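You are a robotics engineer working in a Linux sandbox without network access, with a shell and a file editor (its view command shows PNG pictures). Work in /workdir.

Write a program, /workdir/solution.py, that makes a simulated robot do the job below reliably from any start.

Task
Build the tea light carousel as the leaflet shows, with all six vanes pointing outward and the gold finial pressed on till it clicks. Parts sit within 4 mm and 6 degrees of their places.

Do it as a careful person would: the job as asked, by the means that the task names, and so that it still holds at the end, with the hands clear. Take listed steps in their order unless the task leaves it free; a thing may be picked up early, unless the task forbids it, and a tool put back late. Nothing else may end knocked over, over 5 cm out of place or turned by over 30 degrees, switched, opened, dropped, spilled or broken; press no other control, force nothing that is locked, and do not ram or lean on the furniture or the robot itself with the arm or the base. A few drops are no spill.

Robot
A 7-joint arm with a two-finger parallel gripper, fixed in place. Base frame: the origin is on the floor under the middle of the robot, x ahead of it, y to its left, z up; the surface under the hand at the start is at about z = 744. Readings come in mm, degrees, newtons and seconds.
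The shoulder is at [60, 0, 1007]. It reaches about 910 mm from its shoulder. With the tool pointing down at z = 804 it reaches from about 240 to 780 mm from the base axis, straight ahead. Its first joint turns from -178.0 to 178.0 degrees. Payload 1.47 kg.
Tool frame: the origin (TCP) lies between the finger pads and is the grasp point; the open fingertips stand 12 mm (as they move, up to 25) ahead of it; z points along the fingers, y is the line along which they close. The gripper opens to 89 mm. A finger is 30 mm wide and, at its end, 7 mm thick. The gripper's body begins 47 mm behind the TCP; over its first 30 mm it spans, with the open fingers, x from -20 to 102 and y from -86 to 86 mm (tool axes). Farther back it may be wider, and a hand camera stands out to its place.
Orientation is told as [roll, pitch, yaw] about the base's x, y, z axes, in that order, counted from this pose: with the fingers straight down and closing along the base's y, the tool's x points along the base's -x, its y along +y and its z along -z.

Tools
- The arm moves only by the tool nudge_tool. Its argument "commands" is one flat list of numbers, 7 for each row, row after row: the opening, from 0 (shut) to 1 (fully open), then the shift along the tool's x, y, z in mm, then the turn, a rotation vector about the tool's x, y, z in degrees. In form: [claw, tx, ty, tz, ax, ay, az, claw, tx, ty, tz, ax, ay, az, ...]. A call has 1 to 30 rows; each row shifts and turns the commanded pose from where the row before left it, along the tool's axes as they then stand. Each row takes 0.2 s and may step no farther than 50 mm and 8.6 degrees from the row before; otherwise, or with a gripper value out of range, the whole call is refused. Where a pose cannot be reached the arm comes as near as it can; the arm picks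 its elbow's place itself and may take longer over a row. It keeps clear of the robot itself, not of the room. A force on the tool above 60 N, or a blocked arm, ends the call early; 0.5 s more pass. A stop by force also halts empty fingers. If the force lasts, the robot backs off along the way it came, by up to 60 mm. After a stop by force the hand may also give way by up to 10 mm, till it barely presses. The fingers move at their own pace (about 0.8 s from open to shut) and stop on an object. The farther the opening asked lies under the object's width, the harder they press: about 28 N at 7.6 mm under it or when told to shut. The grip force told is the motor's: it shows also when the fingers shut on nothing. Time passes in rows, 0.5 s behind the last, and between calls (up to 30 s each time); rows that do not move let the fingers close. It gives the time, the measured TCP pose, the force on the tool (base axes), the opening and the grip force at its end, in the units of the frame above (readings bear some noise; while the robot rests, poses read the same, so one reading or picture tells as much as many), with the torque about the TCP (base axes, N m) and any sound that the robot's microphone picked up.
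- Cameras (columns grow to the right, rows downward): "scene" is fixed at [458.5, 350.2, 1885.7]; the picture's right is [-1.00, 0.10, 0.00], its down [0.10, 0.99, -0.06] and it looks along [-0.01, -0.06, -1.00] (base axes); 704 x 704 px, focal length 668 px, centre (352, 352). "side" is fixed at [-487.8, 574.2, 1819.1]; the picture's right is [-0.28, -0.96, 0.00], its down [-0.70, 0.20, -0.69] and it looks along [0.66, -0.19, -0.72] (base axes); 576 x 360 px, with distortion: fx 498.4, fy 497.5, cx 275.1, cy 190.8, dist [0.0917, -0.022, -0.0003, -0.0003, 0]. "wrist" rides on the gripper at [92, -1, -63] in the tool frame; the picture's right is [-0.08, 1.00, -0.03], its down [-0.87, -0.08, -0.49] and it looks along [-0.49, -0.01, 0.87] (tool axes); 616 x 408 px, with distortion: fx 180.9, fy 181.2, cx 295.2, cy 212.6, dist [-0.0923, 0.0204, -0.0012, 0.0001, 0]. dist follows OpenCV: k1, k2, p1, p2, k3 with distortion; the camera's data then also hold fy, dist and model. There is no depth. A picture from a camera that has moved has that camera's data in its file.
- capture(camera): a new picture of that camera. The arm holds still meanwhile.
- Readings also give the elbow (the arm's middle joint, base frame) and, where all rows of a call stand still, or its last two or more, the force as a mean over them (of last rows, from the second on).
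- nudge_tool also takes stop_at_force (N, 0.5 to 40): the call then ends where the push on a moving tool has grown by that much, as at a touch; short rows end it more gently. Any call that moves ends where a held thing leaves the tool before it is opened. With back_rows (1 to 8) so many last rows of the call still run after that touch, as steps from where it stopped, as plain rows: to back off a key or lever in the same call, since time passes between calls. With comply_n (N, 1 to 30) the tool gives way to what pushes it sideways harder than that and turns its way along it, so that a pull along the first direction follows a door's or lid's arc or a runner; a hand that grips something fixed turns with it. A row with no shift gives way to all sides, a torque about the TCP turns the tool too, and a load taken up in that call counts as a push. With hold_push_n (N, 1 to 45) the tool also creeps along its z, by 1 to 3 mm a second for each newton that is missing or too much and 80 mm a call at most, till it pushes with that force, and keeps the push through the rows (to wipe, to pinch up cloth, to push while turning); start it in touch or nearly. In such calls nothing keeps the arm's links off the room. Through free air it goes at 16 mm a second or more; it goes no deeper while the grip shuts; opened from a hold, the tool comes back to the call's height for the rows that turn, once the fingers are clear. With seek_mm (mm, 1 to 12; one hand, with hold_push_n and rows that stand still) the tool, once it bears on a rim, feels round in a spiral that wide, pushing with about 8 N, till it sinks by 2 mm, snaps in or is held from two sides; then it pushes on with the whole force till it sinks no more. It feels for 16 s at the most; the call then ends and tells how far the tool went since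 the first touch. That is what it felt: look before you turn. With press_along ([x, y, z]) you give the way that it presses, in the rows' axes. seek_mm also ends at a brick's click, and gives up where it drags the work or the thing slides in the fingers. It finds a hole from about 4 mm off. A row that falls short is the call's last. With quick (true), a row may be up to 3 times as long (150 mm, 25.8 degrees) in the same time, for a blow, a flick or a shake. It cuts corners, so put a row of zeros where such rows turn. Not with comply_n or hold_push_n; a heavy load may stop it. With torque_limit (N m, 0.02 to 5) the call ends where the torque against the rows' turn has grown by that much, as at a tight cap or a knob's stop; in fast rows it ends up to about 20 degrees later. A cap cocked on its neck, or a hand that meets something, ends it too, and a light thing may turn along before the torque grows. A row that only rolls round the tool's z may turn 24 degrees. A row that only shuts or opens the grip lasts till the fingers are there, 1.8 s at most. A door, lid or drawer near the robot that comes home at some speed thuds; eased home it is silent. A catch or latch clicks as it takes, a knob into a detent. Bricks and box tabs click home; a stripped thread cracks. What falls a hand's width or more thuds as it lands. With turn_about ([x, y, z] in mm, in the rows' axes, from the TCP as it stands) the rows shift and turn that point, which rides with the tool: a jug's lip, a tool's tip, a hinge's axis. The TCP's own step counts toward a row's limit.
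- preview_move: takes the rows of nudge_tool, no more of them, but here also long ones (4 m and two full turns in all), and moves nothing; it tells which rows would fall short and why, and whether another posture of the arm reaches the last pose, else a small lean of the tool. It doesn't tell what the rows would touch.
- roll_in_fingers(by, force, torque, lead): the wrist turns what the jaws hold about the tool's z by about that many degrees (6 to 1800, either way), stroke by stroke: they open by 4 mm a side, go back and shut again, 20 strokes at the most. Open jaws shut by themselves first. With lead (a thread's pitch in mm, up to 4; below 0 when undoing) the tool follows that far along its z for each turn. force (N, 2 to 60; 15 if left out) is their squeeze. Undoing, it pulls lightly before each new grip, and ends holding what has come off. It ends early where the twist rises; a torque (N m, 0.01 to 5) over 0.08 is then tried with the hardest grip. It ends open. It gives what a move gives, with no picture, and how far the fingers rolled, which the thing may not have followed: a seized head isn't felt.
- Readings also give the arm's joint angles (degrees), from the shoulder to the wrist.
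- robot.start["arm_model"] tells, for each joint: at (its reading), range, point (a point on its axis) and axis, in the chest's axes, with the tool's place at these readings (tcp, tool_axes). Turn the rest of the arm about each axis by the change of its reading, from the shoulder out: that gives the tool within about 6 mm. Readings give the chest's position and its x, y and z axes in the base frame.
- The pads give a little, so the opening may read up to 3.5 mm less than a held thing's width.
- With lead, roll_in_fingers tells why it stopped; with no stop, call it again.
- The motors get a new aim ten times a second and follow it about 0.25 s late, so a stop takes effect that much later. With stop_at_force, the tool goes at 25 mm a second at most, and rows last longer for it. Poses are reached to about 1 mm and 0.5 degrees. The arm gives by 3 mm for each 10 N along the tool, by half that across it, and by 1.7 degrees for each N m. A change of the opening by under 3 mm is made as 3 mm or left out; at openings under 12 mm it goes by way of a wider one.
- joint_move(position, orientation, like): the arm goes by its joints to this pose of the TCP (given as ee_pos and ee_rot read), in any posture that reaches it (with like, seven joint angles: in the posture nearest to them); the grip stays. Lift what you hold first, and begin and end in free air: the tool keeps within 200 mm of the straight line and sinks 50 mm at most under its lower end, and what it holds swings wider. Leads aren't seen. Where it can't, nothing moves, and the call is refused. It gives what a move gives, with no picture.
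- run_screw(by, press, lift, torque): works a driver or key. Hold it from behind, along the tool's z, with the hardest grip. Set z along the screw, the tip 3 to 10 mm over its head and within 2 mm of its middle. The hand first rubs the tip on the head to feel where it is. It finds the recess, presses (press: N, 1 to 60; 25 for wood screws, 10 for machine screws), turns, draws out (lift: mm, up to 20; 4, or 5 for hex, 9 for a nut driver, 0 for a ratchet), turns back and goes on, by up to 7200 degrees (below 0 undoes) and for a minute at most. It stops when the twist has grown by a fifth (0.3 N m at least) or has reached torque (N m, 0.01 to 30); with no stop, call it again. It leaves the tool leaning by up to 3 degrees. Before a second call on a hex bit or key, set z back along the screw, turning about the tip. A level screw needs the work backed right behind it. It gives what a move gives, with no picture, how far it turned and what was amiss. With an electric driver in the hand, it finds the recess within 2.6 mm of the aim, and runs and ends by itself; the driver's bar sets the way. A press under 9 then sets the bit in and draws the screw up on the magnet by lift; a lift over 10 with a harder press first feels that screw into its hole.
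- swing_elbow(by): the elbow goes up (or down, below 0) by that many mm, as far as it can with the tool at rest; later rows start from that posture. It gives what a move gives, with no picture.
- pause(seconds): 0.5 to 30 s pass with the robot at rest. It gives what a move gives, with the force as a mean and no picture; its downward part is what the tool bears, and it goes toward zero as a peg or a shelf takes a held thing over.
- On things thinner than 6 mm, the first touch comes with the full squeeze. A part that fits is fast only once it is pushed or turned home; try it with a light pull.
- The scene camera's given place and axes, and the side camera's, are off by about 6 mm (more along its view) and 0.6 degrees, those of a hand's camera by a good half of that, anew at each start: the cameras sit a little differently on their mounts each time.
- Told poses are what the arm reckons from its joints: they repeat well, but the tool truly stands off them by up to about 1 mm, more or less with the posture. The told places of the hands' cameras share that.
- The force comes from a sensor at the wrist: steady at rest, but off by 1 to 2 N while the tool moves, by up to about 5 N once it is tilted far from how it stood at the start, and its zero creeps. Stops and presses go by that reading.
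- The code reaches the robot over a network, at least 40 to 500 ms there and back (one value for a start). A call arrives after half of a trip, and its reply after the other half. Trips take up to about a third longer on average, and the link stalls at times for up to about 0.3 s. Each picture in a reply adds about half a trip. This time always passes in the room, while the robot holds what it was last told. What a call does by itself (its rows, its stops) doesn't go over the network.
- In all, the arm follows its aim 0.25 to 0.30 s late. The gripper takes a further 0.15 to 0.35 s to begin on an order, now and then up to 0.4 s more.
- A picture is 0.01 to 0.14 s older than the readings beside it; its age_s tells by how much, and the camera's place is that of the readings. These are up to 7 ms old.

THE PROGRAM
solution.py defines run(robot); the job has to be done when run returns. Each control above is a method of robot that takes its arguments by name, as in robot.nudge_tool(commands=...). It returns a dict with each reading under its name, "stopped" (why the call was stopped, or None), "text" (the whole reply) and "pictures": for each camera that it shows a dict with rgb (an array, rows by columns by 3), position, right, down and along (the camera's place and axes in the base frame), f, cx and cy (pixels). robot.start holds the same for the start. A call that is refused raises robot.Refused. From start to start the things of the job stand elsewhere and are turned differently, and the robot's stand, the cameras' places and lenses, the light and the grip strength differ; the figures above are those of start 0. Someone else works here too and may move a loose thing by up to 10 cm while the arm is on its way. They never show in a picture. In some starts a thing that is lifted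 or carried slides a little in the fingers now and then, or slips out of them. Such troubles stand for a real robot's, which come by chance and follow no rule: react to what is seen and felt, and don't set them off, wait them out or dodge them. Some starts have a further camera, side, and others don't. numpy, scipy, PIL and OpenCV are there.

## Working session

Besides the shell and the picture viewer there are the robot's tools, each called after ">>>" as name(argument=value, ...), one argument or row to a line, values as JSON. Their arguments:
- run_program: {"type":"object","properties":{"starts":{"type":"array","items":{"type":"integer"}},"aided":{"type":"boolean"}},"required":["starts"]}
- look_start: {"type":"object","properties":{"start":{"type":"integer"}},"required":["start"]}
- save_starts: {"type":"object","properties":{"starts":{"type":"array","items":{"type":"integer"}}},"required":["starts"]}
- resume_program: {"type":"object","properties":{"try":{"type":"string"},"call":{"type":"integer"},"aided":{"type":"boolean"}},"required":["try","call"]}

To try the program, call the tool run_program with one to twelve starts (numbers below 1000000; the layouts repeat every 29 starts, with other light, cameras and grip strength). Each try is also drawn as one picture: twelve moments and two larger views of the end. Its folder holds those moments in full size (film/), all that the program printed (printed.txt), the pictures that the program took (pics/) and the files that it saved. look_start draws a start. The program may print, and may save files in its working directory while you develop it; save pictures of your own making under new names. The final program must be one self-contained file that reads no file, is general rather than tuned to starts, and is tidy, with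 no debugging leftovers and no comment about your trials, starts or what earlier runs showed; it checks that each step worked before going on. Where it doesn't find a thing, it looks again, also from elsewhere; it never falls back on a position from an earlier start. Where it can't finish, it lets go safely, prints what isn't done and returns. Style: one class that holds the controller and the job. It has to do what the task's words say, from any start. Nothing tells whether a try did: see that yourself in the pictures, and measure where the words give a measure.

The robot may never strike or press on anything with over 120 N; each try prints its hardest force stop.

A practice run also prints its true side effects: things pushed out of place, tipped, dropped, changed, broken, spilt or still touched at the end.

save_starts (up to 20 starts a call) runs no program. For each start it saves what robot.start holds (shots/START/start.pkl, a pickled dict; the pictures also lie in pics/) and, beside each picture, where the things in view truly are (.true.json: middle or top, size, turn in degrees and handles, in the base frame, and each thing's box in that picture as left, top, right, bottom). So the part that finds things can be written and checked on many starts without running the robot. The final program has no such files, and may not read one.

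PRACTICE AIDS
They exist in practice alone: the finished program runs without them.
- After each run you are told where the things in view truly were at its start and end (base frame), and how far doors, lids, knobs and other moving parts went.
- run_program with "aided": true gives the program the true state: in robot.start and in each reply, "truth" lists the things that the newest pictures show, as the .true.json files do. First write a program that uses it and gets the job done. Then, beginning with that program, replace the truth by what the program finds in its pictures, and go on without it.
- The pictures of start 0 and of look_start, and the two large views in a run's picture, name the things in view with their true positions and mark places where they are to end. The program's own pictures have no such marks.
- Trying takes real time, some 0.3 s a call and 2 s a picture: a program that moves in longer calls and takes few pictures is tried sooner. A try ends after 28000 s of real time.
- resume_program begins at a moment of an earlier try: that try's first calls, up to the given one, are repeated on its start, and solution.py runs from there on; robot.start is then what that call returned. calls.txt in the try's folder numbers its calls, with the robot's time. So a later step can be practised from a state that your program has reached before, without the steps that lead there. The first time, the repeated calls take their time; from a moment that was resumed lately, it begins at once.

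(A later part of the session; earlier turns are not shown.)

>>> run_program(
  starts=[121,122,123,124,125,126,127,128,129,130,131,133],
)

```text
start 121: the program ran to its end; ended at 1213 s after 636 calls; force stops 0; side effects: none; picture: runs/039_start121/film.png
truly, at the start (base frame, mm): carousel base middle [479.0, 1.0, 762.0], turned -70.0 degrees; tea light middle [541.0, -387.0, 745.0], turned 139.0 degrees; tea light middle [395.0, -184.0, 745.0], turned -102.0 degrees; tea light middle [409.0, -312.0, 745.0], turned -158.0 degrees; tea light middle [311.0, 408.0, 745.0], turned -44.0 degrees; carousel spindle middle [611.0, -230.0, 844.0], turned 111.0 degrees; turntable middle [353.0, 203.0, 751.0], turned -81.0 degrees; fir tree middle [439.0, -194.0, 766.0], turned -98.0 degrees; fir tree middle [300.0, -166.0, 766.0], turned -160.0 degrees; fir tree middle [349.0, -375.0, 766.0], turned 113.0 degrees; fir tree middle [636.0, -46.0, 766.0], turned 126.0 degrees; vane hub middle [631.0, -451.0, 745.0], turned 167.0 degrees; wooden vane middle [476.0, 535.0, 744.0], turned 152.0 degrees; wooden vane middle [500.0, 373.0, 764.0], turned 8.0 degrees; wooden vane middle [508.0, 321.0, 764.0], turned 8.0 degrees; wooden vane middle [256.0, 270.0, 744.0], turned -98.0 degrees
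truly, at the end (base frame, mm): carousel base middle [479.0, 1.0, 762.0], turned -70.0 degrees; tea light middle [403.0, 36.0, 765.0], turned 66.0 degrees; tea light middle [555.0, -34.0, 765.0], turned -126.0 degrees; tea light middle [514.0, 77.0, 765.0], turned -93.0 degrees; tea light middle [444.0, -75.0, 765.0], turned -56.0 degrees; carousel spindle middle [479.0, 0.0, 858.0], turned 178.0 degrees; turntable middle [479.0, 0.0, 810.0], turned -130.0 degrees; fir tree middle [457.0, -25.0, 831.0], turned 102.0 degrees; fir tree middle [501.0, 26.0, 831.0], turned -65.0 degrees; fir tree middle [453.0, 22.0, 831.0], turned 14.0 degrees; fir tree middle [505.0, -22.0, 831.0], turned 10.0 degrees; vane hub middle [479.0, 0.0, 937.0], turned 82.0 degrees; wooden vane middle [531.0, -42.0, 945.0], turned -38.0 degrees; wooden vane middle [427.0, 41.0, 945.0], turned 142.0 degrees; wooden vane middle [469.0, -66.0, 945.0], turned -98.0 degrees; wooden vane middle [417.0, -24.0, 945.0], turned -158.0 degrees

start 122: the program ran to its end; ended at 1094 s after 615 calls; force stops 0; side effects: none; picture: runs/039_start122/film.png
truly, at the start (base frame, mm): carousel base middle [495.0, 78.0, 764.0], turned -79.0 degrees; tea light middle [444.0, -261.0, 748.0], turned -9.0 degrees; tea light middle [381.0, -187.0, 748.0], turned -73.0 degrees; tea light middle [352.0, -97.0, 748.0], turned 45.0 degrees; tea light middle [632.0, -342.0, 748.0], turned -64.0 degrees; carousel spindle middle [572.0, -147.0, 842.0], turned -48.0 degrees; turntable middle [324.0, 248.0, 753.0], turned 151.0 degrees; fir tree middle [676.0, -185.0, 767.0], turned -83.0 degrees; fir tree middle [680.0, -12.0, 767.0], turned 68.0 degrees; fir tree middle [628.0,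 92.0, 767.0], turned 133.0 degrees; fir tree middle [462.0, -391.0, 767.0], turned -117.0 degrees; vane hub middle [305.0, -312.0, 748.0], turned 54.0 degrees; wooden vane middle [676.0, 391.0, 747.0], turned -60.0 degrees; wooden vane middle [491.0, 605.0, 747.0], turned 131.0 degrees; wooden vane middle [557.0, 390.0, 765.0], turned 0.0 degrees; wooden vane middle [575.0, 298.0, 747.0], turned 111.0 degrees
truly, at the end (base frame, mm): carousel base middle [495.0, 78.0, 764.0], turned -79.0 degrees; tea light middle [452.0, 12.0, 766.0], turned -103.0 degrees; tea light middle [538.0, 144.0, 766.0], turned -34.0 degrees; tea light middle [561.0, 35.0, 766.0], turned 119.0 degrees; tea light middle [429.0, 123.0, 766.0], turned 47.0 degrees; carousel spindle middle [495.0, 79.0, 855.0], turned -102.0 degrees; turntable middle [495.0, 79.0, 809.0], turned 142.0 degrees; fir tree middle [476.0, 54.0, 829.0], turned 71.0 degrees; fir tree middle [470.0, 99.0, 829.0], turned 119.0 degrees; fir tree middle [521.0, 59.0, 829.0], turned 20.0 degrees; fir tree middle [516.0, 105.0, 829.0], turned -43.0 degrees; vane hub middle [496.0, 79.0, 930.0], turned 147.0 degrees; wooden vane middle [439.0, 51.0, 938.0], turned -153.0 degrees; wooden vane middle [552.0, 108.0, 937.0], turned 27.0 degrees; wooden vane middle [492.0, 16.0, 938.0], turned -93.0 degrees; wooden vane middle [443.0, 114.0, 937.0], turned 147.0 degrees

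start 123: the program ran to its end; ended at 1058 s after 615 calls; force stops 0; side effects: none; picture: runs/039_start123/film.png
truly, at the start (base frame, mm): carousel base middle [542.0, 69.0, 771.0], turned 92.0 degrees; tea light middle [406.0, -201.0, 754.0], turned -150.0 degrees; tea light middle [542.0, -242.0, 754.0], turned 73.0 degrees; tea light middle [319.0, 14.0, 754.0], turned -148.0 degrees; tea light middle [718.0, -220.0, 754.0], turned -162.0 degrees; carousel spindle middle [542.0, -160.0, 852.0], turned -158.0 degrees; turntable middle [321.0, 236.0, 760.0], turned 4.0 degrees; fir tree middle [602.0, -262.0, 775.0], turned -21.0 degrees; fir tree middle [345.0, -85.0, 775.0], turned -28.0 degrees; fir tree middle [711.0, -314.0, 775.0], turned 170.0 degrees; fir tree middle [456.0, -380.0, 775.0], turned 176.0 degrees; vane hub middle [686.0, -128.0, 754.0], turned 80.0 degrees; wooden vane middle [282.0, 497.0, 753.0], turned -108.0 degrees; wooden vane middle [588.0, 554.0, 753.0], turned -11.0 degrees; wooden vane middle [598.0, 277.0, 753.0], turned -100.0 degrees; wooden vane middle [628.0, 414.0, 753.0], turned 9.0 degrees
truly, at the end (base frame, mm): carousel base middle [542.0, 69.0, 771.0], turned 92.0 degrees; tea light middle [603.0, 12.0, 774.0], turned -141.0 degrees; tea light middle [482.0, 126.0, 774.0], turned 155.0 degrees; tea light middle [599.0, 130.0, 774.0], turned -141.0 degrees; tea light middle [485.0, 9.0, 774.0], turned 105.0 degrees; carousel spindle middle [542.0, 69.0, 866.0], turned -132.0 degrees; turntable middle [542.0, 69.0, 819.0], turned 150.0 degrees; fir tree middle [525.0, 40.0, 839.0], turned -167.0 degrees; fir tree middle [572.0, 52.0, 839.0], turned 3.0 degrees; fir tree middle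 [513.0, 86.0, 839.0], turned 112.0 degrees; fir tree middle [560.0, 99.0, 839.0], turned -94.0 degrees; vane hub middle [542.0, 69.0, 944.0], turned 45.0 degrees; wooden vane middle [496.0, 22.0, 953.0], turned -135.0 degrees; wooden vane middle [589.0, 116.0, 952.0], turned 45.0 degrees; wooden vane middle [525.0, 133.0, 952.0], turned 105.0 degrees; wooden vane middle [479.0, 86.0, 953.0], turned 165.0 degrees

start 124: the program ran to its end; ended at 1162 s after 628 calls; force stops 0; side effects: none; picture: runs/039_start124/film.png
truly, at the start (base frame, mm): carousel base middle [424.0, 284.0, 756.0], turned -33.0 degrees; tea light middle [671.0, 124.0, 739.0], turned -40.0 degrees; tea light middle [638.0, -99.0, 739.0], turned -155.0 degrees; tea light middle [439.0, 23.0, 739.0], turned 180.0 degrees; tea light middle [519.0, 125.0, 739.0], turned -12.0 degrees; carousel spindle middle [587.0, 186.0, 838.0], turned -78.0 degrees; turntable middle [206.0, 383.0, 745.0], turned -137.0 degrees; fir tree middle [684.0, 4.0, 760.0], turned -141.0 degrees; fir tree middle [657.0, 242.0, 760.0], turned 151.0 degrees; fir tree middle [501.0, 70.0, 760.0], turned -110.0 degrees; fir tree middle [645.0, 318.0, 760.0], turned -124.0 degrees; vane hub middle [155.0, 566.0, 739.0], turned 112.0 degrees; wooden vane middle [213.0, 765.0, 738.0], turned -13.0 degrees; wooden vane middle [359.0, 614.0, 738.0], turned -146.0 degrees; wooden vane middle [85.0, 487.0, 738.0], turned -96.0 degrees; wooden vane middle [48.0, 696.0, 738.0], turned -51.0 degrees
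truly, at the end (base frame, mm): carousel base middle [424.0, 284.0, 756.0], turned -33.0 degrees; tea light middle [342.0, 268.0, 759.0], turned -129.0 degrees; tea light middle [441.0, 202.0, 759.0], turned -111.0 degrees; tea light middle [507.0, 301.0, 759.0], turned -90.0 degrees; tea light middle [407.0, 367.0, 759.0], turned -70.0 degrees; carousel spindle middle [425.0, 284.0, 852.0], turned -23.0 degrees; turntable middle [425.0, 285.0, 804.0], turned 87.0 degrees; fir tree middle [427.0, 319.0, 825.0], turned 23.0 degrees; fir tree middle [423.0, 250.0, 825.0], turned -50.0 degrees; fir tree middle [460.0, 282.0, 825.0], turned -67.0 degrees; fir tree middle [391.0, 286.0, 825.0], turned 112.0 degrees; vane hub middle [425.0, 284.0, 932.0], turned -47.0 degrees; wooden vane middle [380.0, 334.0, 940.0], turned 133.0 degrees; wooden vane middle [445.0, 348.0, 940.0], turned 73.0 degrees; wooden vane middle [405.0, 221.0, 940.0], turned -107.0 degrees; wooden vane middle [490.0, 299.0, 940.0], turned 13.0 degrees

start 125: the program ran to its end; ended at 1282 s after 690 calls; force stops 0; side effects: none; picture: runs/039_start125/film.png
truly, at the start (base frame, mm): carousel base middle [532.0, -116.0, 754.0], turned 75.0 degrees; tea light middle [350.0, -168.0, 739.0], turned 33.0 degrees; tea light middle [327.0, -385.0, 739.0], turned -79.0 degrees; tea light middle [586.0, -527.0, 739.0], turned -110.0 degrees; tea light middle [600.0, -256.0, 739.0], turned -118.0 degrees; carousel spindle middle [470.0, -274.0, 833.0], turned -49.0 degrees; turntable middle [354.0, -70.0, 744.0], turned -17.0 degrees; fir tree middle [543.0, -371.0, 758.0], turned -162.0 degrees; fir tree middle [332.0, -297.0, 758.0], turned -116.0 degrees; fir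 tree middle [564.0, -418.0, 758.0], turned 113.0 degrees; fir tree middle [757.0, -440.0, 758.0], turned -64.0 degrees; vane hub middle [299.0, 158.0, 739.0], turned 101.0 degrees; wooden vane middle [521.0, 385.0, 738.0], turned -114.0 degrees; wooden vane middle [370.0, 388.0, 738.0], turned 109.0 degrees; wooden vane middle [362.0, 213.0, 738.0], turned 168.0 degrees; wooden vane middle [602.0, 164.0, 738.0], turned 41.0 degrees
truly, at the end (base frame, mm): carousel base middle [532.0, -116.0, 754.0], turned 75.0 degrees; tea light middle [572.0, -185.0, 757.0], turned 91.0 degrees; tea light middle [493.0, -46.0, 757.0], turned -137.0 degrees; tea light middle [463.0, -155.0, 757.0], turned -168.0 degrees; tea light middle [601.0, -76.0, 757.0], turned -61.0 degrees; carousel spindle middle [532.0, -115.0, 846.0], turned 30.0 degrees; turntable middle [532.0, -116.0, 800.0], turned 121.0 degrees; fir tree middle [549.0, -144.0, 820.0], turned 108.0 degrees; fir tree middle [561.0, -99.0, 820.0], turned -54.0 degrees; fir tree middle [516.0, -88.0, 820.0], turned 12.0 degrees; fir tree middle [504.0, -133.0, 820.0], turned -39.0 degrees; vane hub middle [532.0, -115.0, 921.0], turned -3.0 degrees; wooden vane middle [497.0, -168.0, 929.0], turned -123.0 degrees; wooden vane middle [560.0, -172.0, 929.0], turned -63.0 degrees; wooden vane middle [567.0, -62.0, 929.0], turned 57.0 degrees; wooden vane middle [504.0, -58.0, 929.0], turned 117.0 degrees

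start 126: the program ran to its end; ended at 1267 s after 628 calls; force stops 0; side effects: none; picture: runs/039_start126/film.png
truly, at the start (base frame, mm): carousel base middle [447.0, 351.0, 763.0], turned 141.0 degrees; tea light middle [484.0, 153.0, 747.0], turned -49.0 degrees; tea light middle [572.0, 151.0, 747.0], turned -118.0 degrees; tea light middle [385.0, 185.0, 747.0], turned -5.0 degrees; tea light middle [520.0, 195.0, 747.0], turned -85.0 degrees; carousel spindle middle [615.0, 228.0, 841.0], turned 4.0 degrees; turntable middle [120.0, 383.0, 753.0], turned 42.0 degrees; fir tree middle [446.0, 26.0, 767.0], turned 164.0 degrees; fir tree middle [657.0, 31.0, 767.0], turned 1.0 degrees; fir tree middle [633.0, 132.0, 767.0], turned -174.0 degrees; fir tree middle [531.0, 56.0, 767.0], turned 6.0 degrees; vane hub middle [265.0, 251.0, 747.0], turned 162.0 degrees; wooden vane middle [156.0, 755.0, 746.0], turned -173.0 degrees; wooden vane middle [88.0, 609.0, 746.0], turned -43.0 degrees; wooden vane middle [268.0, 630.0, 765.0], turned 51.0 degrees; wooden vane middle [-51.0, 490.0, 746.0], turned 110.0 degrees
truly, at the end (base frame, mm): carousel base middle [447.0, 351.0, 763.0], turned 141.0 degrees; tea light middle [456.0, 272.0, 766.0], turned -107.0 degrees; tea light middle [369.0, 343.0, 766.0], turned -142.0 degrees; tea light middle [439.0, 430.0, 766.0], turned 1.0 degrees; tea light middle [526.0, 360.0, 766.0], turned -96.0 degrees; carousel spindle middle [448.0, 351.0, 854.0], turned 71.0 degrees; turntable middle [448.0, 352.0, 808.0], turned -6.0 degrees; fir tree middle [452.0, 383.0, 828.0], turned -97.0 degrees; fir tree middle [444.0, 319.0, 828.0], turned 145.0 degrees; fir tree middle [416.0,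 355.0, 828.0], turned 46.0 degrees; fir tree middle [481.0, 348.0, 828.0], turned -91.0 degrees; vane hub middle [449.0, 351.0, 929.0], turned -83.0 degrees; wooden vane middle [499.0, 389.0, 936.0], turned 37.0 degrees; wooden vane middle [457.0, 288.0, 936.0], turned -83.0 degrees; wooden vane middle [391.0, 375.0, 937.0], turned 157.0 degrees; wooden vane middle [399.0, 313.0, 937.0], turned -143.0 degrees

start 127: the program ran to its end; ended at 1249 s after 681 calls; force stops 0; side effects: none; picture: runs/039_start127/film.png
truly, at the start (base frame, mm): carousel base middle [469.0, -152.0, 758.0], turned 5.0 degrees; tea light middle [314.0, -263.0, 742.0], turned 178.0 degrees; tea light middle [415.0, -377.0, 742.0], turned -108.0 degrees; tea light middle [522.0, -462.0, 742.0], turned 15.0 degrees; tea light middle [392.0, -302.0, 742.0], turned -74.0 degrees; carousel spindle middle [562.0, -337.0, 839.0], turned 158.0 degrees; turntable middle [350.0, 40.0, 747.0], turned 56.0 degrees; fir tree middle [619.0, -496.0, 762.0], turned 14.0 degrees; fir tree middle [309.0, -413.0, 762.0], turned -131.0 degrees; fir tree middle [349.0, -366.0, 762.0], turned 81.0 degrees; fir tree middle [640.0, -444.0, 762.0], turned -109.0 degrees; vane hub middle [324.0, 218.0, 742.0], turned 149.0 degrees; wooden vane middle [644.0, 260.0, 741.0], turned -27.0 degrees; wooden vane middle [349.0, 362.0, 741.0], turned 63.0 degrees; wooden vane middle [730.0, 171.0, 741.0], turned -27.0 degrees; wooden vane middle [540.0, 143.0, 760.0], turned -15.0 degrees
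truly, at the end (base frame, mm): carousel base middle [469.0, -153.0, 758.0], turned 5.0 degrees; tea light middle [523.0, -89.0, 761.0], turned 131.0 degrees; tea light middle [416.0, -215.0, 761.0], turned -71.0 degrees; tea light middle [405.0, -99.0, 761.0], turned 7.0 degrees; tea light middle [533.0, -206.0, 761.0], turned 9.0 degrees; carousel spindle middle [469.0, -153.0, 853.0], turned 177.0 degrees; turntable middle [469.0, -153.0, 806.0], turned -161.0 degrees; fir tree middle [438.0, -164.0, 826.0], turned 31.0 degrees; fir tree middle [481.0, -185.0, 826.0], turned 141.0 degrees; fir tree middle [502.0, -141.0, 826.0], turned 84.0 degrees; fir tree middle [458.0, -121.0, 826.0], turned -84.0 degrees; vane hub middle [470.0, -153.0, 931.0], turned 35.0 degrees; wooden vane middle [463.0, -87.0, 940.0], turned 95.0 degrees; wooden vane middle [416.0, -191.0, 940.0], turned -145.0 degrees; wooden vane middle [476.0, -218.0, 939.0], turned -85.0 degrees; wooden vane middle [523.0, -115.0, 939.0], turned 35.0 degrees

start 128: the program ran to its end; ended at 1093 s after 626 calls; force stops 0; side effects: none; picture: runs/039_start128/film.png
truly, at the start (base frame, mm): carousel base middle [497.0, -88.0, 764.0], turned 69.0 degrees; tea light middle [509.0, -431.0, 748.0], turned -102.0 degrees; tea light middle [460.0, -411.0, 748.0], turned -38.0 degrees; tea light middle [281.0, -229.0, 748.0], turned 42.0 degrees; tea light middle [416.0, 157.0, 748.0], turned 145.0 degrees; carousel spindle middle [489.0, -324.0, 846.0], turned -138.0 degrees; turntable middle [337.0, 102.0, 754.0], turned -179.0 degrees; fir tree middle [281.0, -443.0, 768.0], turned -65.0 degrees; fir tree middle [305.0, -396.0, 768.0], turned 37.0 degrees; fir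 tree middle [330.0, -286.0, 768.0], turned -166.0 degrees; fir tree middle [491.0, -254.0, 768.0], turned 174.0 degrees; vane hub middle [379.0, -593.0, 748.0], turned 153.0 degrees; wooden vane middle [587.0, 346.0, 747.0], turned 170.0 degrees; wooden vane middle [694.0, 79.0, 747.0], turned -40.0 degrees; wooden vane middle [353.0, 265.0, 747.0], turned 24.0 degrees; wooden vane middle [406.0, 359.0, 747.0], turned 150.0 degrees
truly, at the end (base frame, mm): carousel base middle [497.0, -88.0, 764.0], turned 69.0 degrees; tea light middle [422.0, -121.0, 767.0], turned -92.0 degrees; tea light middle [463.0, -12.0, 767.0], turned 6.0 degrees; tea light middle [573.0, -53.0, 767.0], turned 127.0 degrees; tea light middle [531.0, -163.0, 767.0], turned 155.0 degrees; carousel spindle middle [497.0, -88.0, 860.0], turned -133.0 degrees; turntable middle [497.0, -88.0, 812.0], turned -153.0 degrees; fir tree middle [467.0, -103.0, 833.0], turned -80.0 degrees; fir tree middle [482.0, -58.0, 833.0], turned 169.0 degrees; fir tree middle [513.0, -118.0, 833.0], turned 103.0 degrees; fir tree middle [527.0, -72.0, 833.0], turned 168.0 degrees; vane hub middle [497.0, -88.0, 938.0], turned -48.0 degrees; wooden vane middle [477.0, -151.0, 946.0], turned -108.0 degrees; wooden vane middle [518.0, -25.0, 946.0], turned 72.0 degrees; wooden vane middle [433.0, -102.0, 946.0], turned -168.0 degrees; wooden vane middle [453.0, -39.0, 946.0], turned 132.0 degrees

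start 129: the program ran to its end; ended at 1414 s after 669 calls; force stops 0; side effects: none; picture: runs/039_start129/film.png
truly, at the start (base frame, mm): carousel base middle [531.0, 353.0, 771.0], turned 45.0 degrees; tea light middle [764.0, -89.0, 755.0], turned 42.0 degrees; tea light middle [253.0, 456.0, 755.0], turned 98.0 degrees; tea light middle [706.0, 36.0, 755.0], turned 146.0 degrees; tea light middle [439.0, 182.0, 755.0], turned 135.0 degrees; carousel spindle middle [704.0, 236.0, 853.0], turned -100.0 degrees; turntable middle [279.0, 296.0, 760.0], turned 25.0 degrees; fir tree middle [476.0, 141.0, 775.0], turned -19.0 degrees; fir tree middle [656.0, 120.0, 775.0], turned -34.0 degrees; fir tree middle [650.0, 171.0, 775.0], turned 54.0 degrees; fir tree middle [832.0, 286.0, 775.0], turned 23.0 degrees; vane hub middle [571.0, 73.0, 755.0], turned 140.0 degrees; wooden vane middle [174.0, 717.0, 754.0], turned 36.0 degrees; wooden vane middle [459.0, 528.0, 754.0], turned -86.0 degrees; wooden vane middle [336.0, 636.0, 754.0], turned 160.0 degrees; wooden vane middle [180.0, 393.0, 754.0], turned -47.0 degrees
truly, at the end (base frame, mm): carousel base middle [531.0, 353.0, 771.0], turned 45.0 degrees; tea light middle [447.0, 353.0, 774.0], turned 55.0 degrees; tea light middle [530.0, 436.0, 774.0], turned 130.0 degrees; tea light middle [531.0, 270.0, 774.0], turned -169.0 degrees; tea light middle [614.0, 353.0, 774.0], turned -169.0 degrees; carousel spindle middle [530.0, 353.0, 867.0], turned -115.0 degrees; turntable middle [531.0, 353.0, 819.0], turned 73.0 degrees; fir tree middle [564.0, 343.0, 840.0], turned -170.0 degrees; fir tree middle [498.0, 363.0, 840.0], turned -152.0 degrees; fir tree middle [541.0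, 386.0, 840.0], turned -130.0 degrees; fir tree middle [521.0, 321.0, 840.0], turned 122.0 degrees; vane hub middle [531.0, 353.0, 946.0], turned -150.0 degrees; wooden vane middle [531.0, 286.0, 954.0], turned -90.0 degrees; wooden vane middle [531.0, 419.0, 954.0], turned 90.0 degrees; wooden vane middle [588.0, 386.0, 954.0], turned 30.0 degrees; wooden vane middle [473.0, 320.0, 954.0], turned -150.0 degrees

start 130: the program ran to its end; ended at 1161 s after 638 calls; force stops 0; side effects: none; picture: runs/039_start130/film.png
truly, at the start (base frame, mm): carousel base middle [557.0, 184.0, 768.0], turned -54.0 degrees; tea light middle [251.0, 200.0, 751.0], turned 91.0 degrees; tea light middle [541.0, -197.0, 751.0], turned 144.0 degrees; tea light middle [702.0, -10.0, 751.0], turned 43.0 degrees; tea light middle [731.0, -59.0, 751.0], turned 0.0 degrees; carousel spindle middle [612.0, -47.0, 847.0], turned -31.0 degrees; turntable middle [348.0, 173.0, 757.0], turned -134.0 degrees; fir tree middle [609.0, -236.0, 771.0], turned -131.0 degrees; fir tree middle [669.0, -127.0, 771.0], turned 58.0 degrees; fir tree middle [653.0, 62.0, 771.0], turned 104.0 degrees; fir tree middle [819.0, -191.0, 771.0], turned 77.0 degrees; vane hub middle [513.0, -103.0, 751.0], turned 64.0 degrees; wooden vane middle [494.0, 464.0, 751.0], turned -53.0 degrees; wooden vane middle [416.0, 618.0, 751.0], turned -174.0 degrees; wooden vane middle [219.0, 336.0, 751.0], turned 127.0 degrees; wooden vane middle [417.0, 386.0, 769.0], turned 31.0 degrees
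truly, at the end (base frame, mm): carousel base middle [557.0, 184.0, 768.0], turned -54.0 degrees; tea light middle [637.0, 171.0, 771.0], turned 168.0 degrees; tea light middle [569.0, 263.0, 771.0], turned 144.0 degrees; tea light middle [545.0, 103.0, 771.0], turned -57.0 degrees; tea light middle [477.0, 197.0, 771.0], turned 111.0 degrees; carousel spindle middle [559.0, 184.0, 861.0], turned -9.0 degrees; turntable middle [558.0, 184.0, 814.0], turned 66.0 degrees; fir tree middle [573.0, 214.0, 834.0], turned -96.0 degrees; fir tree middle [545.0, 154.0, 835.0], turned -113.0 degrees; fir tree middle [589.0, 170.0, 834.0], turned 143.0 degrees; fir tree middle [529.0, 197.0, 835.0], turned 36.0 degrees; vane hub middle [560.0, 184.0, 938.0], turned -21.0 degrees; wooden vane middle [500.0, 207.0, 946.0], turned 159.0 degrees; wooden vane middle [570.0, 120.0, 945.0], turned -81.0 degrees; wooden vane middle [510.0, 143.0, 946.0], turned -141.0 degrees; wooden vane middle [620.0, 161.0, 945.0], turned -21.0 degrees

start 131: the program ran to its end; ended at 1089 s after 622 calls; force stops 0; side effects: none; picture: runs/039_start131/film.png
truly, at the start (base frame, mm): carousel base middle [458.0, -161.0, 768.0], turned -96.0 degrees; tea light middle [517.0, -406.0, 752.0], turned 47.0 degrees; tea light middle [363.0, -484.0, 752.0], turned -179.0 degrees; tea light middle [264.0, -476.0, 752.0], turned -151.0 degrees; tea light middle [288.0, -598.0, 752.0], turned -44.0 degrees; carousel spindle middle [439.0, -361.0, 847.0], turned -127.0 degrees; turntable middle [396.0, 82.0, 757.0], turned -85.0 degrees; fir tree middle [617.0, -240.0, 771.0], turned 105.0 degrees; fir tree middle [368.0, -551.0, 771.0], turned -172.0 degrees; fir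 tree middle [271.0, -531.0, 771.0], turned 98.0 degrees; fir tree middle [412.0, -416.0, 771.0], turned -30.0 degrees; vane hub middle [268.0, -378.0, 752.0], turned 160.0 degrees; wooden vane middle [641.0, 188.0, 770.0], turned -22.0 degrees; wooden vane middle [648.0, 294.0, 751.0], turned 147.0 degrees; wooden vane middle [603.0, 94.0, 770.0], turned -22.0 degrees; wooden vane middle [649.0, -41.0, 751.0], turned 93.0 degrees
truly, at the end (base frame, mm): carousel base middle [458.0, -161.0, 768.0], turned -96.0 degrees; tea light middle [395.0, -212.0, 771.0], turned 20.0 degrees; tea light middle [521.0, -111.0, 771.0], turned -154.0 degrees; tea light middle [508.0, -224.0, 771.0], turned -110.0 degrees; tea light middle [407.0, -98.0, 771.0], turned -82.0 degrees; carousel spindle middle [458.0, -161.0, 860.0], turned -74.0 degrees; turntable middle [458.0, -161.0, 814.0], turned -157.0 degrees; fir tree middle [472.0, -192.0, 834.0], turned 128.0 degrees; fir tree middle [445.0, -131.0, 834.0], turned 92.0 degrees; fir tree middle [428.0, -174.0, 834.0], turned -89.0 degrees; fir tree middle [489.0, -149.0, 834.0], turned 114.0 degrees; vane hub middle [459.0, -162.0, 937.0], turned 133.0 degrees; wooden vane middle [478.0, -100.0, 945.0], turned 73.0 degrees; wooden vane middle [502.0, -209.0, 944.0], turned -47.0 degrees; wooden vane middle [396.0, -176.0, 945.0], turned -167.0 degrees; wooden vane middle [521.0, -148.0, 944.0], turned 13.0 degrees

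start 133: the program ran to its end; ended at 1112 s after 599 calls; force stops 0; side effects: none; picture: runs/039_start133/film.png
truly, at the start (base frame, mm): carousel base middle [439.0, -72.0, 762.0], turned -97.0 degrees; tea light middle [240.0, -82.0, 745.0], turned 89.0 degrees; tea light middle [226.0, -180.0, 745.0], turned 36.0 degrees; tea light middle [277.0, -3.0, 745.0], turned -98.0 degrees; tea light middle [577.0, -396.0, 745.0], turned -5.0 degrees; carousel spindle middle [358.0, -231.0, 846.0], turned -70.0 degrees; turntable middle [379.0, 138.0, 751.0], turned -115.0 degrees; fir tree middle [234.0, -407.0, 767.0], turned -148.0 degrees; fir tree middle [590.0, -304.0, 767.0], turned -147.0 degrees; fir tree middle [428.0, -484.0, 767.0], turned -66.0 degrees; fir tree middle [460.0, -348.0, 767.0], turned 20.0 degrees; vane hub middle [281.0, 272.0, 745.0], turned 160.0 degrees; wooden vane middle [664.0, 310.0, 744.0], turned 123.0 degrees; wooden vane middle [634.0, 102.0, 744.0], turned 83.0 degrees; wooden vane middle [497.0, 420.0, 744.0], turned -42.0 degrees; wooden vane middle [365.0, 298.0, 744.0], turned 95.0 degrees
truly, at the end (base frame, mm): carousel base middle [439.0, -72.0, 762.0], turned -97.0 degrees; tea light middle [507.0, -20.0, 765.0], turned 88.0 degrees; tea light middle [371.0, -124.0, 765.0], turned 61.0 degrees; tea light middle [491.0, -140.0, 765.0], turned -120.0 degrees; tea light middle [387.0, -5.0, 765.0], turned 20.0 degrees; carousel spindle middle [439.0, -72.0, 860.0], turned -75.0 degrees; turntable middle [439.0, -72.0, 812.0], turned 36.0 degrees; fir tree middle [460.0, -100.0, 833.0], turned -145.0 degrees; fir tree middle [419.0, -44.0, 833.0], turned 70.0 degrees; fir tree middle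 [411.0, -93.0, 833.0], turned 118.0 degrees; fir tree middle [468.0, -52.0, 833.0], turned 115.0 degrees; vane hub middle [440.0, -73.0, 941.0], turned 49.0 degrees; wooden vane middle [506.0, -85.0, 949.0], turned -11.0 degrees; wooden vane middle [462.0, -137.0, 949.0], turned -71.0 degrees; wooden vane middle [484.0, -21.0, 949.0], turned 49.0 degrees; wooden vane middle [373.0, -60.0, 949.0], turned 169.0 degrees
```

```bash
cd /workdir; dev/q 039 | cut -c1-170
```

```text
## 039_start121
fini 357 PD; vane 503 PD; vane 533 feel False off [0.47 0.23 8.21] F [0.2, 0.4, -0.7]
vane vane (1 to go): the fingers missed the vane.
vane 619 lean [ 3.59 0.52 191.53]
vane 633 lean [ 0.29 -0.41 192.11]
vane END None cpu 167 real 1405
## 039_start122
tree 220 bearer [0.53 0.33 0.25] [ 0.16 0.79 -4.5 ] tilt [ 0.37 -1.1 ] [0.68 0.66]
vane 412 PD; vane 428 PD; vane 487 feel False off [0.84 0.08 3.84] F [0.1, 0.5, 1.8]
vane 584 lean [ 3.62 0.86 181.06]
vane 598 lean [ 1.59 1.89 181.17]
vane 612 lean [ 0.93 1.31 181.31]
vane END None cpu 173 real 1323
## 039_start123
tree 280 feel False off [ 1.14 -0.47 6.6 ] F [-0.7, -0.4, 0.1]
vane 423 PD; vane 443 PD; vane 599 lean [ 3.17 0.43 189.6 ]
vane 612 lean [ 0.31 0.24 189.64]
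vane END None cpu 164 real 1269
## 039_start124
vane 388 PD; vane 408 PD; vane 571 PD; vane 611 lean [ 1.56 1.77 192.57]
vane 625 lean [ 0.27 0.03 192.55]
vane END None cpu 168 real 1347
## 039_start125
tea tea light (1 to go): a tea light is not where it was seen.
vane  ! 532 left the tool [] [-0.1, 0.2, 0.6]
vane 545 recognise vane {} False 0.06 [ 643. -135. 748.] [0. 0. 0.] 0.86
vane vane (3 to go): a vane is not where it was seen.
vane 557 OTHERWAY vane -0.95
vane 564 PD; vane 607 recognise vane {} True 0.48 [ 418. -344. 744.] [28.51 64.69 -3.88] 0.9
vane 673 lean [ 3.43 0.47 182.42]
vane 687 lean [ 0.49 0.45 182.4 ]
vane END None cpu 198 real 1521
## 039_start126
fini 351 PD; vane 497 PD; vane 543 PD; vane 611 lean [ 2.54 0.67 181.39]
vane 625 lean [ 1.79 -0.51 181.55]
vane END None cpu 168 real 1477
## 039_start127
turn  ! 178 left the tool [] [-0.7, 0.4, -0.6]
turn 208 feel False off [ 0.04 -1.05 14.05] F [-1.2, 2.5, -0.2]
fini 376 PD; fini  ! 380 left the tool [] [-0.3, 0.5, -0.5]
fini 405 bearer [0. 0. 0.] [0. 0. 0.] tilt [-0.81 -0.44] [0.21 0.16]
fini finial (1 to go): the hub is not where it was.
fini 406 PD; vane 470 PD; vane 489 PD; vane 678 lean [ -0.08 -0.3 190.47]
vane END None cpu 180 real 1448
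## 039_start128
vane 394 PD; vane 442 PD; vane 445 feel False off [0.81 0.17 3.81] F [0.7, -0.4, 0.6]
vane 609 lean [ 2.97 -0.73 190.5 ]
vane 623 lean [ -0.24 -0.8 190.38]
vane END None cpu 173 real 1342
## 039_start129
tree 314 feel False off [ 0.56 -0.39 7.92] F [-0.5, -1.2, 0.6]
vane 397 PD; vane 453 PD; vane 456 feel False off [0.83 0.76 6.09] F [0.1, 0.0, 0.2]
vane  ! 592 left the tool ['heard: thud'] [0.1, -0.4, 0.1]
vane 638 lean [ 2.17 3.24 191.15]
vane 652 lean [ 1.16 1.71 191.4 ]
vane 666 lean [ 0.38 0.38 191.38]
vane END None cpu 176 real 1548
## 039_start130
 5 sight 0.54 [558.8 186.87 740. ] [ 0.2 -0.01 -8.95]
tree 307 feel False off [-0.88 0.09 6.78] F [-0.1, 0.9, 1.4]
fini 354 PD; fini 372 PD; fini 405 bearer [-0.12 0.9 0.18] [-0.2 -0.33 0.18] tilt [0.05 0.11] [0.5 0.47]
vane 482 PD; vane 608 lean [ 3.29 1.45 185.4 ]
vane 622 lean [ 3.13 0.84 185.31]
vane 635 lean [ 2.12 0.58 185.2 ]
vane END None cpu 181 real 1412
## 039_start131
 4 sight 0.54 [ 459.09 -154.89 736.27] [-0.24 -0.08 38.47]
tea 105 seat 0.79 [ 1.4 -0.26 2.53] [-0.76 -4.28 0.15]
tea 105 ADOPT check_seat False
fini 396 bearer [-0.12 -0.05 -0.18] [ 0.13 -0.34 -0.16] tilt [ 0.01 -0.41] [0.48 0.5 ]
vane 473 PD; vane 605 lean [ 3.03 -1.59 184.8 ]
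vane 619 lean [ 0.95 -0.6 184.64]
vane END None cpu 172 real 1321
## 039_start133
tea 131 bearer [ 0.01 -0.47 0.52] [ 0.1 -0.08 -0.08] tilt [-0.07 -0.09] [0.45 0.42]
turn 194 feel False off [-1.43 0.97 6.02] F [1.6, -3.2, 0.0]
fini 366 bearer [ 0.67 -3.01 -0.98] [-0.19 0.55 -3.39] tilt [0.19 0.43] [0.4 0.49]
vane 425 PD; vane 582 lean [ 3.63 -1.2 195.56]
vane 596 lean [ 0.43 -0.65 195.22]
vane END None cpu 167 real 1331
```

```bash
cd /workdir; dev/w 39 121 556 590 | grep -v bearer | head -24; echo; dev/w 39 127 377 412 | head -30; echo; dev/w 39 125 528 612 | grep -v "bearer\|feel True\|inhand" | head -40
```

```text
561 feel True off [0.03 0.18 0.04] F [0.3, 0.3, 0.4]
563 feel True off [0.36 0.53 1.94] F [0.6, 0.3, 3.2]
564 fingers 15.65 16.1 0.0 F [0.6, 0.2, 0.2]
569 seat 0.78 [ 0.3 -0.29 -0.18] [-1.37 2.77 0.15]
569 ===== vane
569 plan True 12.25 az 78 z [-0.44 0.25 -0.86] gc 2.9 cpu 0.7
575 recognise vane {} True 0.91 [264. 314. 757.] [0.27 0.43 0.02] 0.86
575 plan True 12.14 az 82 z [-0.46 0.22 -0.86] gc 2.9 cpu 0.9
578 feel True off [0.38 0.45 0.74] F [0.8, 0.3, -0.1]
579 fingers 0.0 0.0 23.1 F [2.0, -1.1, 4.7]
580 fingers 17.65 18.0 0.0 F [0.9, 0.2, -0.1]
vane (1 to go): the fingers missed the vane.
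581 feel True off [ 0.85 -0.25 0.47] F [0.8, 0.1, -0.2]
585 survey {}
585 ===== vane
585 plan True 12.13 az -98 z [-0.47 0.22 -0.86] gc 1.9 cpu 0.9

! 380 stopped in row 8: the held thing left the tool [] [-0.3, 0.5, -0.5]
pd: the finial left the fingers
finial (1 to go): the finial left the fingers.
384 feel True off [ 0.04 0.46 -0.3 ] F [-0.2, 0.4, -0.7]
387 survey {}
387 ===== finial
387 plan True 10.47 az -122 z [-0.26 -0.41 -0.87] gc 1.8 cpu 0.3
392 recognise finial {} True 0.86 [ 321. -380. 744.] [1.11 2.31 0.01] 0.0
392 plan True 10.25 az -123 z [-0.26 -0.41 -0.87] gc 1.8 cpu 0.3
395 feel True off [-0.55 -0.27 -0.07] F [-0.1, 0.7, 0.0]
396 fingers 0.0 19.2 24.9 F [-0.1, 0.7, -0.3]
405 inhand True [-0.2 0.09 -0.19] [-0.02 -0.18 0.02] [-0.13 0.1 ] 0.63
405 bearer [0. 0. 0.] [0. 0. 0.] tilt [-0.81 -0.44] [0.21 0.16]
finial (1 to go): the hub is not where it was.
406 feel True off [ 0.34 0.33 -0.14] F [0.0, 0.5, -0.8]
406 PUTDOWN
410 feel True off [ 0.91 -0.26 1.77] F [0.0, 0.8, 2.1]
411 fingers 53.62 53.6 0.1 F [0.1, 1.0, -0.1]

! 532 stopped in row 9: the held thing left the tool [] [-0.1, 0.2, 0.6]
vane (3 to go): the vane left the fingers.
539 survey {}
539 ===== vane
539 plan True inf cpu 0.3
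539 plan False inf cpu 1.4
545 recognise vane {} False 0.06 [ 643. -135. 748.] [0. 0. 0.] 0.86
vane (3 to go): a vane is not where it was seen.
549 survey {}
549 ===== vane
549 plan True inf cpu 0.4
549 plan False inf cpu 0.8
555 recognise vane {} True 0.8 [ 545. -138. 943.] [ 2.69 -6.08 9.37] 0.952
555 plan True 17.29 az -61 z [-0.19 0.42 -0.89] gc 2.2 cpu 2.2
557 OTHERWAY vane -0.95
557 recognise vane {} True 0.87 [ 545. -138. 943.] [-0.11 -0.22 -0.08] -0.95
557 plan True inf cpu 0.1
557 plan False 10.41 az -69 z [ 0.34 -0.39 -0.85] gc 6.5 cpu 1.5
562 fingers 0.0 10.3 25.9 F [-0.6, 0.3, 0.0]
564 PUTDOWN
569 fingers 45.41 45.1 0.1 F [-1.6, 1.0, -0.1]
570 ===== vane
570 plan True 18.88 az -12 z [ 0.25 0.44 -0.86] gc 3.4 cpu 1.4
578 recognise vane {} True 0.939 [403. 203. 748.] [ 0.43 -0.07 0.01] 0.86
578 plan True 17.63 az -12 z [ 0.25 0.44 -0.86] gc 3.4 cpu 1.4
582 fingers 0.0 10.3 26.1 F [0.1, 0.8, -0.5]
596 fingers 15.14 15.2 0.1 F [-0.5, 0.4, -0.1]
601 seat 0.77 [ 0.67 -0.1 -0.05] [-1.62 3.09 -0.06]
601 ===== vane
601 plan True 13.64 az 160 z [ 0.43 0.38 -0.82] gc 2.2 cpu 1.2
607 recognise vane {} True 0.48 [ 418. -344. 744.] [28.51 64.69 -3.88] 0.9
607 plan True 13.26 az -173 z [ 0.13 0.46 -0.88] gc 2.2 cpu 1.1
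610 recognise vane {} True 1.05 [ 417. -346. 748.] [-0.82 -1.18 3.87] 0.86
610 plan True 13.32 az -176 z [ 0.24 0.52 -0.82] gc 2.2 cpu 1.3
```

```bash
cd /workdir && cat dev/mk.py && python3 dev/mk.py final && wc solution.py && python3 -m py_compile solution.py && grep -n "#D\|report\|dbg\|debug\|pickle\|open(" solution.py | head; python3 -m pyflakes solution.py 2>&1 | head
```

```text
import sys
def rd(f): return open(f'/workdir/dev/{f}.py').read().rstrip('\n')+'\n'
def prod(): return '\n\n'.join(rd(f) for f in ['head','geom','shapes','kin','view','job1'])+rd('job2')+rd('job3')
if __name__=='__main__':
    if sys.argv[1:]==['final']: text=''.join(l for l in prod().splitlines(True) if not l.endswith('#D\n'))+'\n\ndef run(robot):\n    Carousel(robot).run()\n'
    else: text=prod()+'\n\n'+rd('dbg')+'\n'+'\n'.join(sys.argv[1:])+'\n'
    open('/workdir/solution.py','w').write(text)
  2131  13707 115403 solution.py
1683:        def is_open(pose):
1694:        for height, azimuth in () if is_open(self.aim) else product((45, 30, 20, 12, 5), range(0, 360, 20)):
1696:            ends = [pose for pose in between(start, start.shifted(200 * toward(azimuth)), 10) if is_open(pose)]
python3.13: No module named pyflakes
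```

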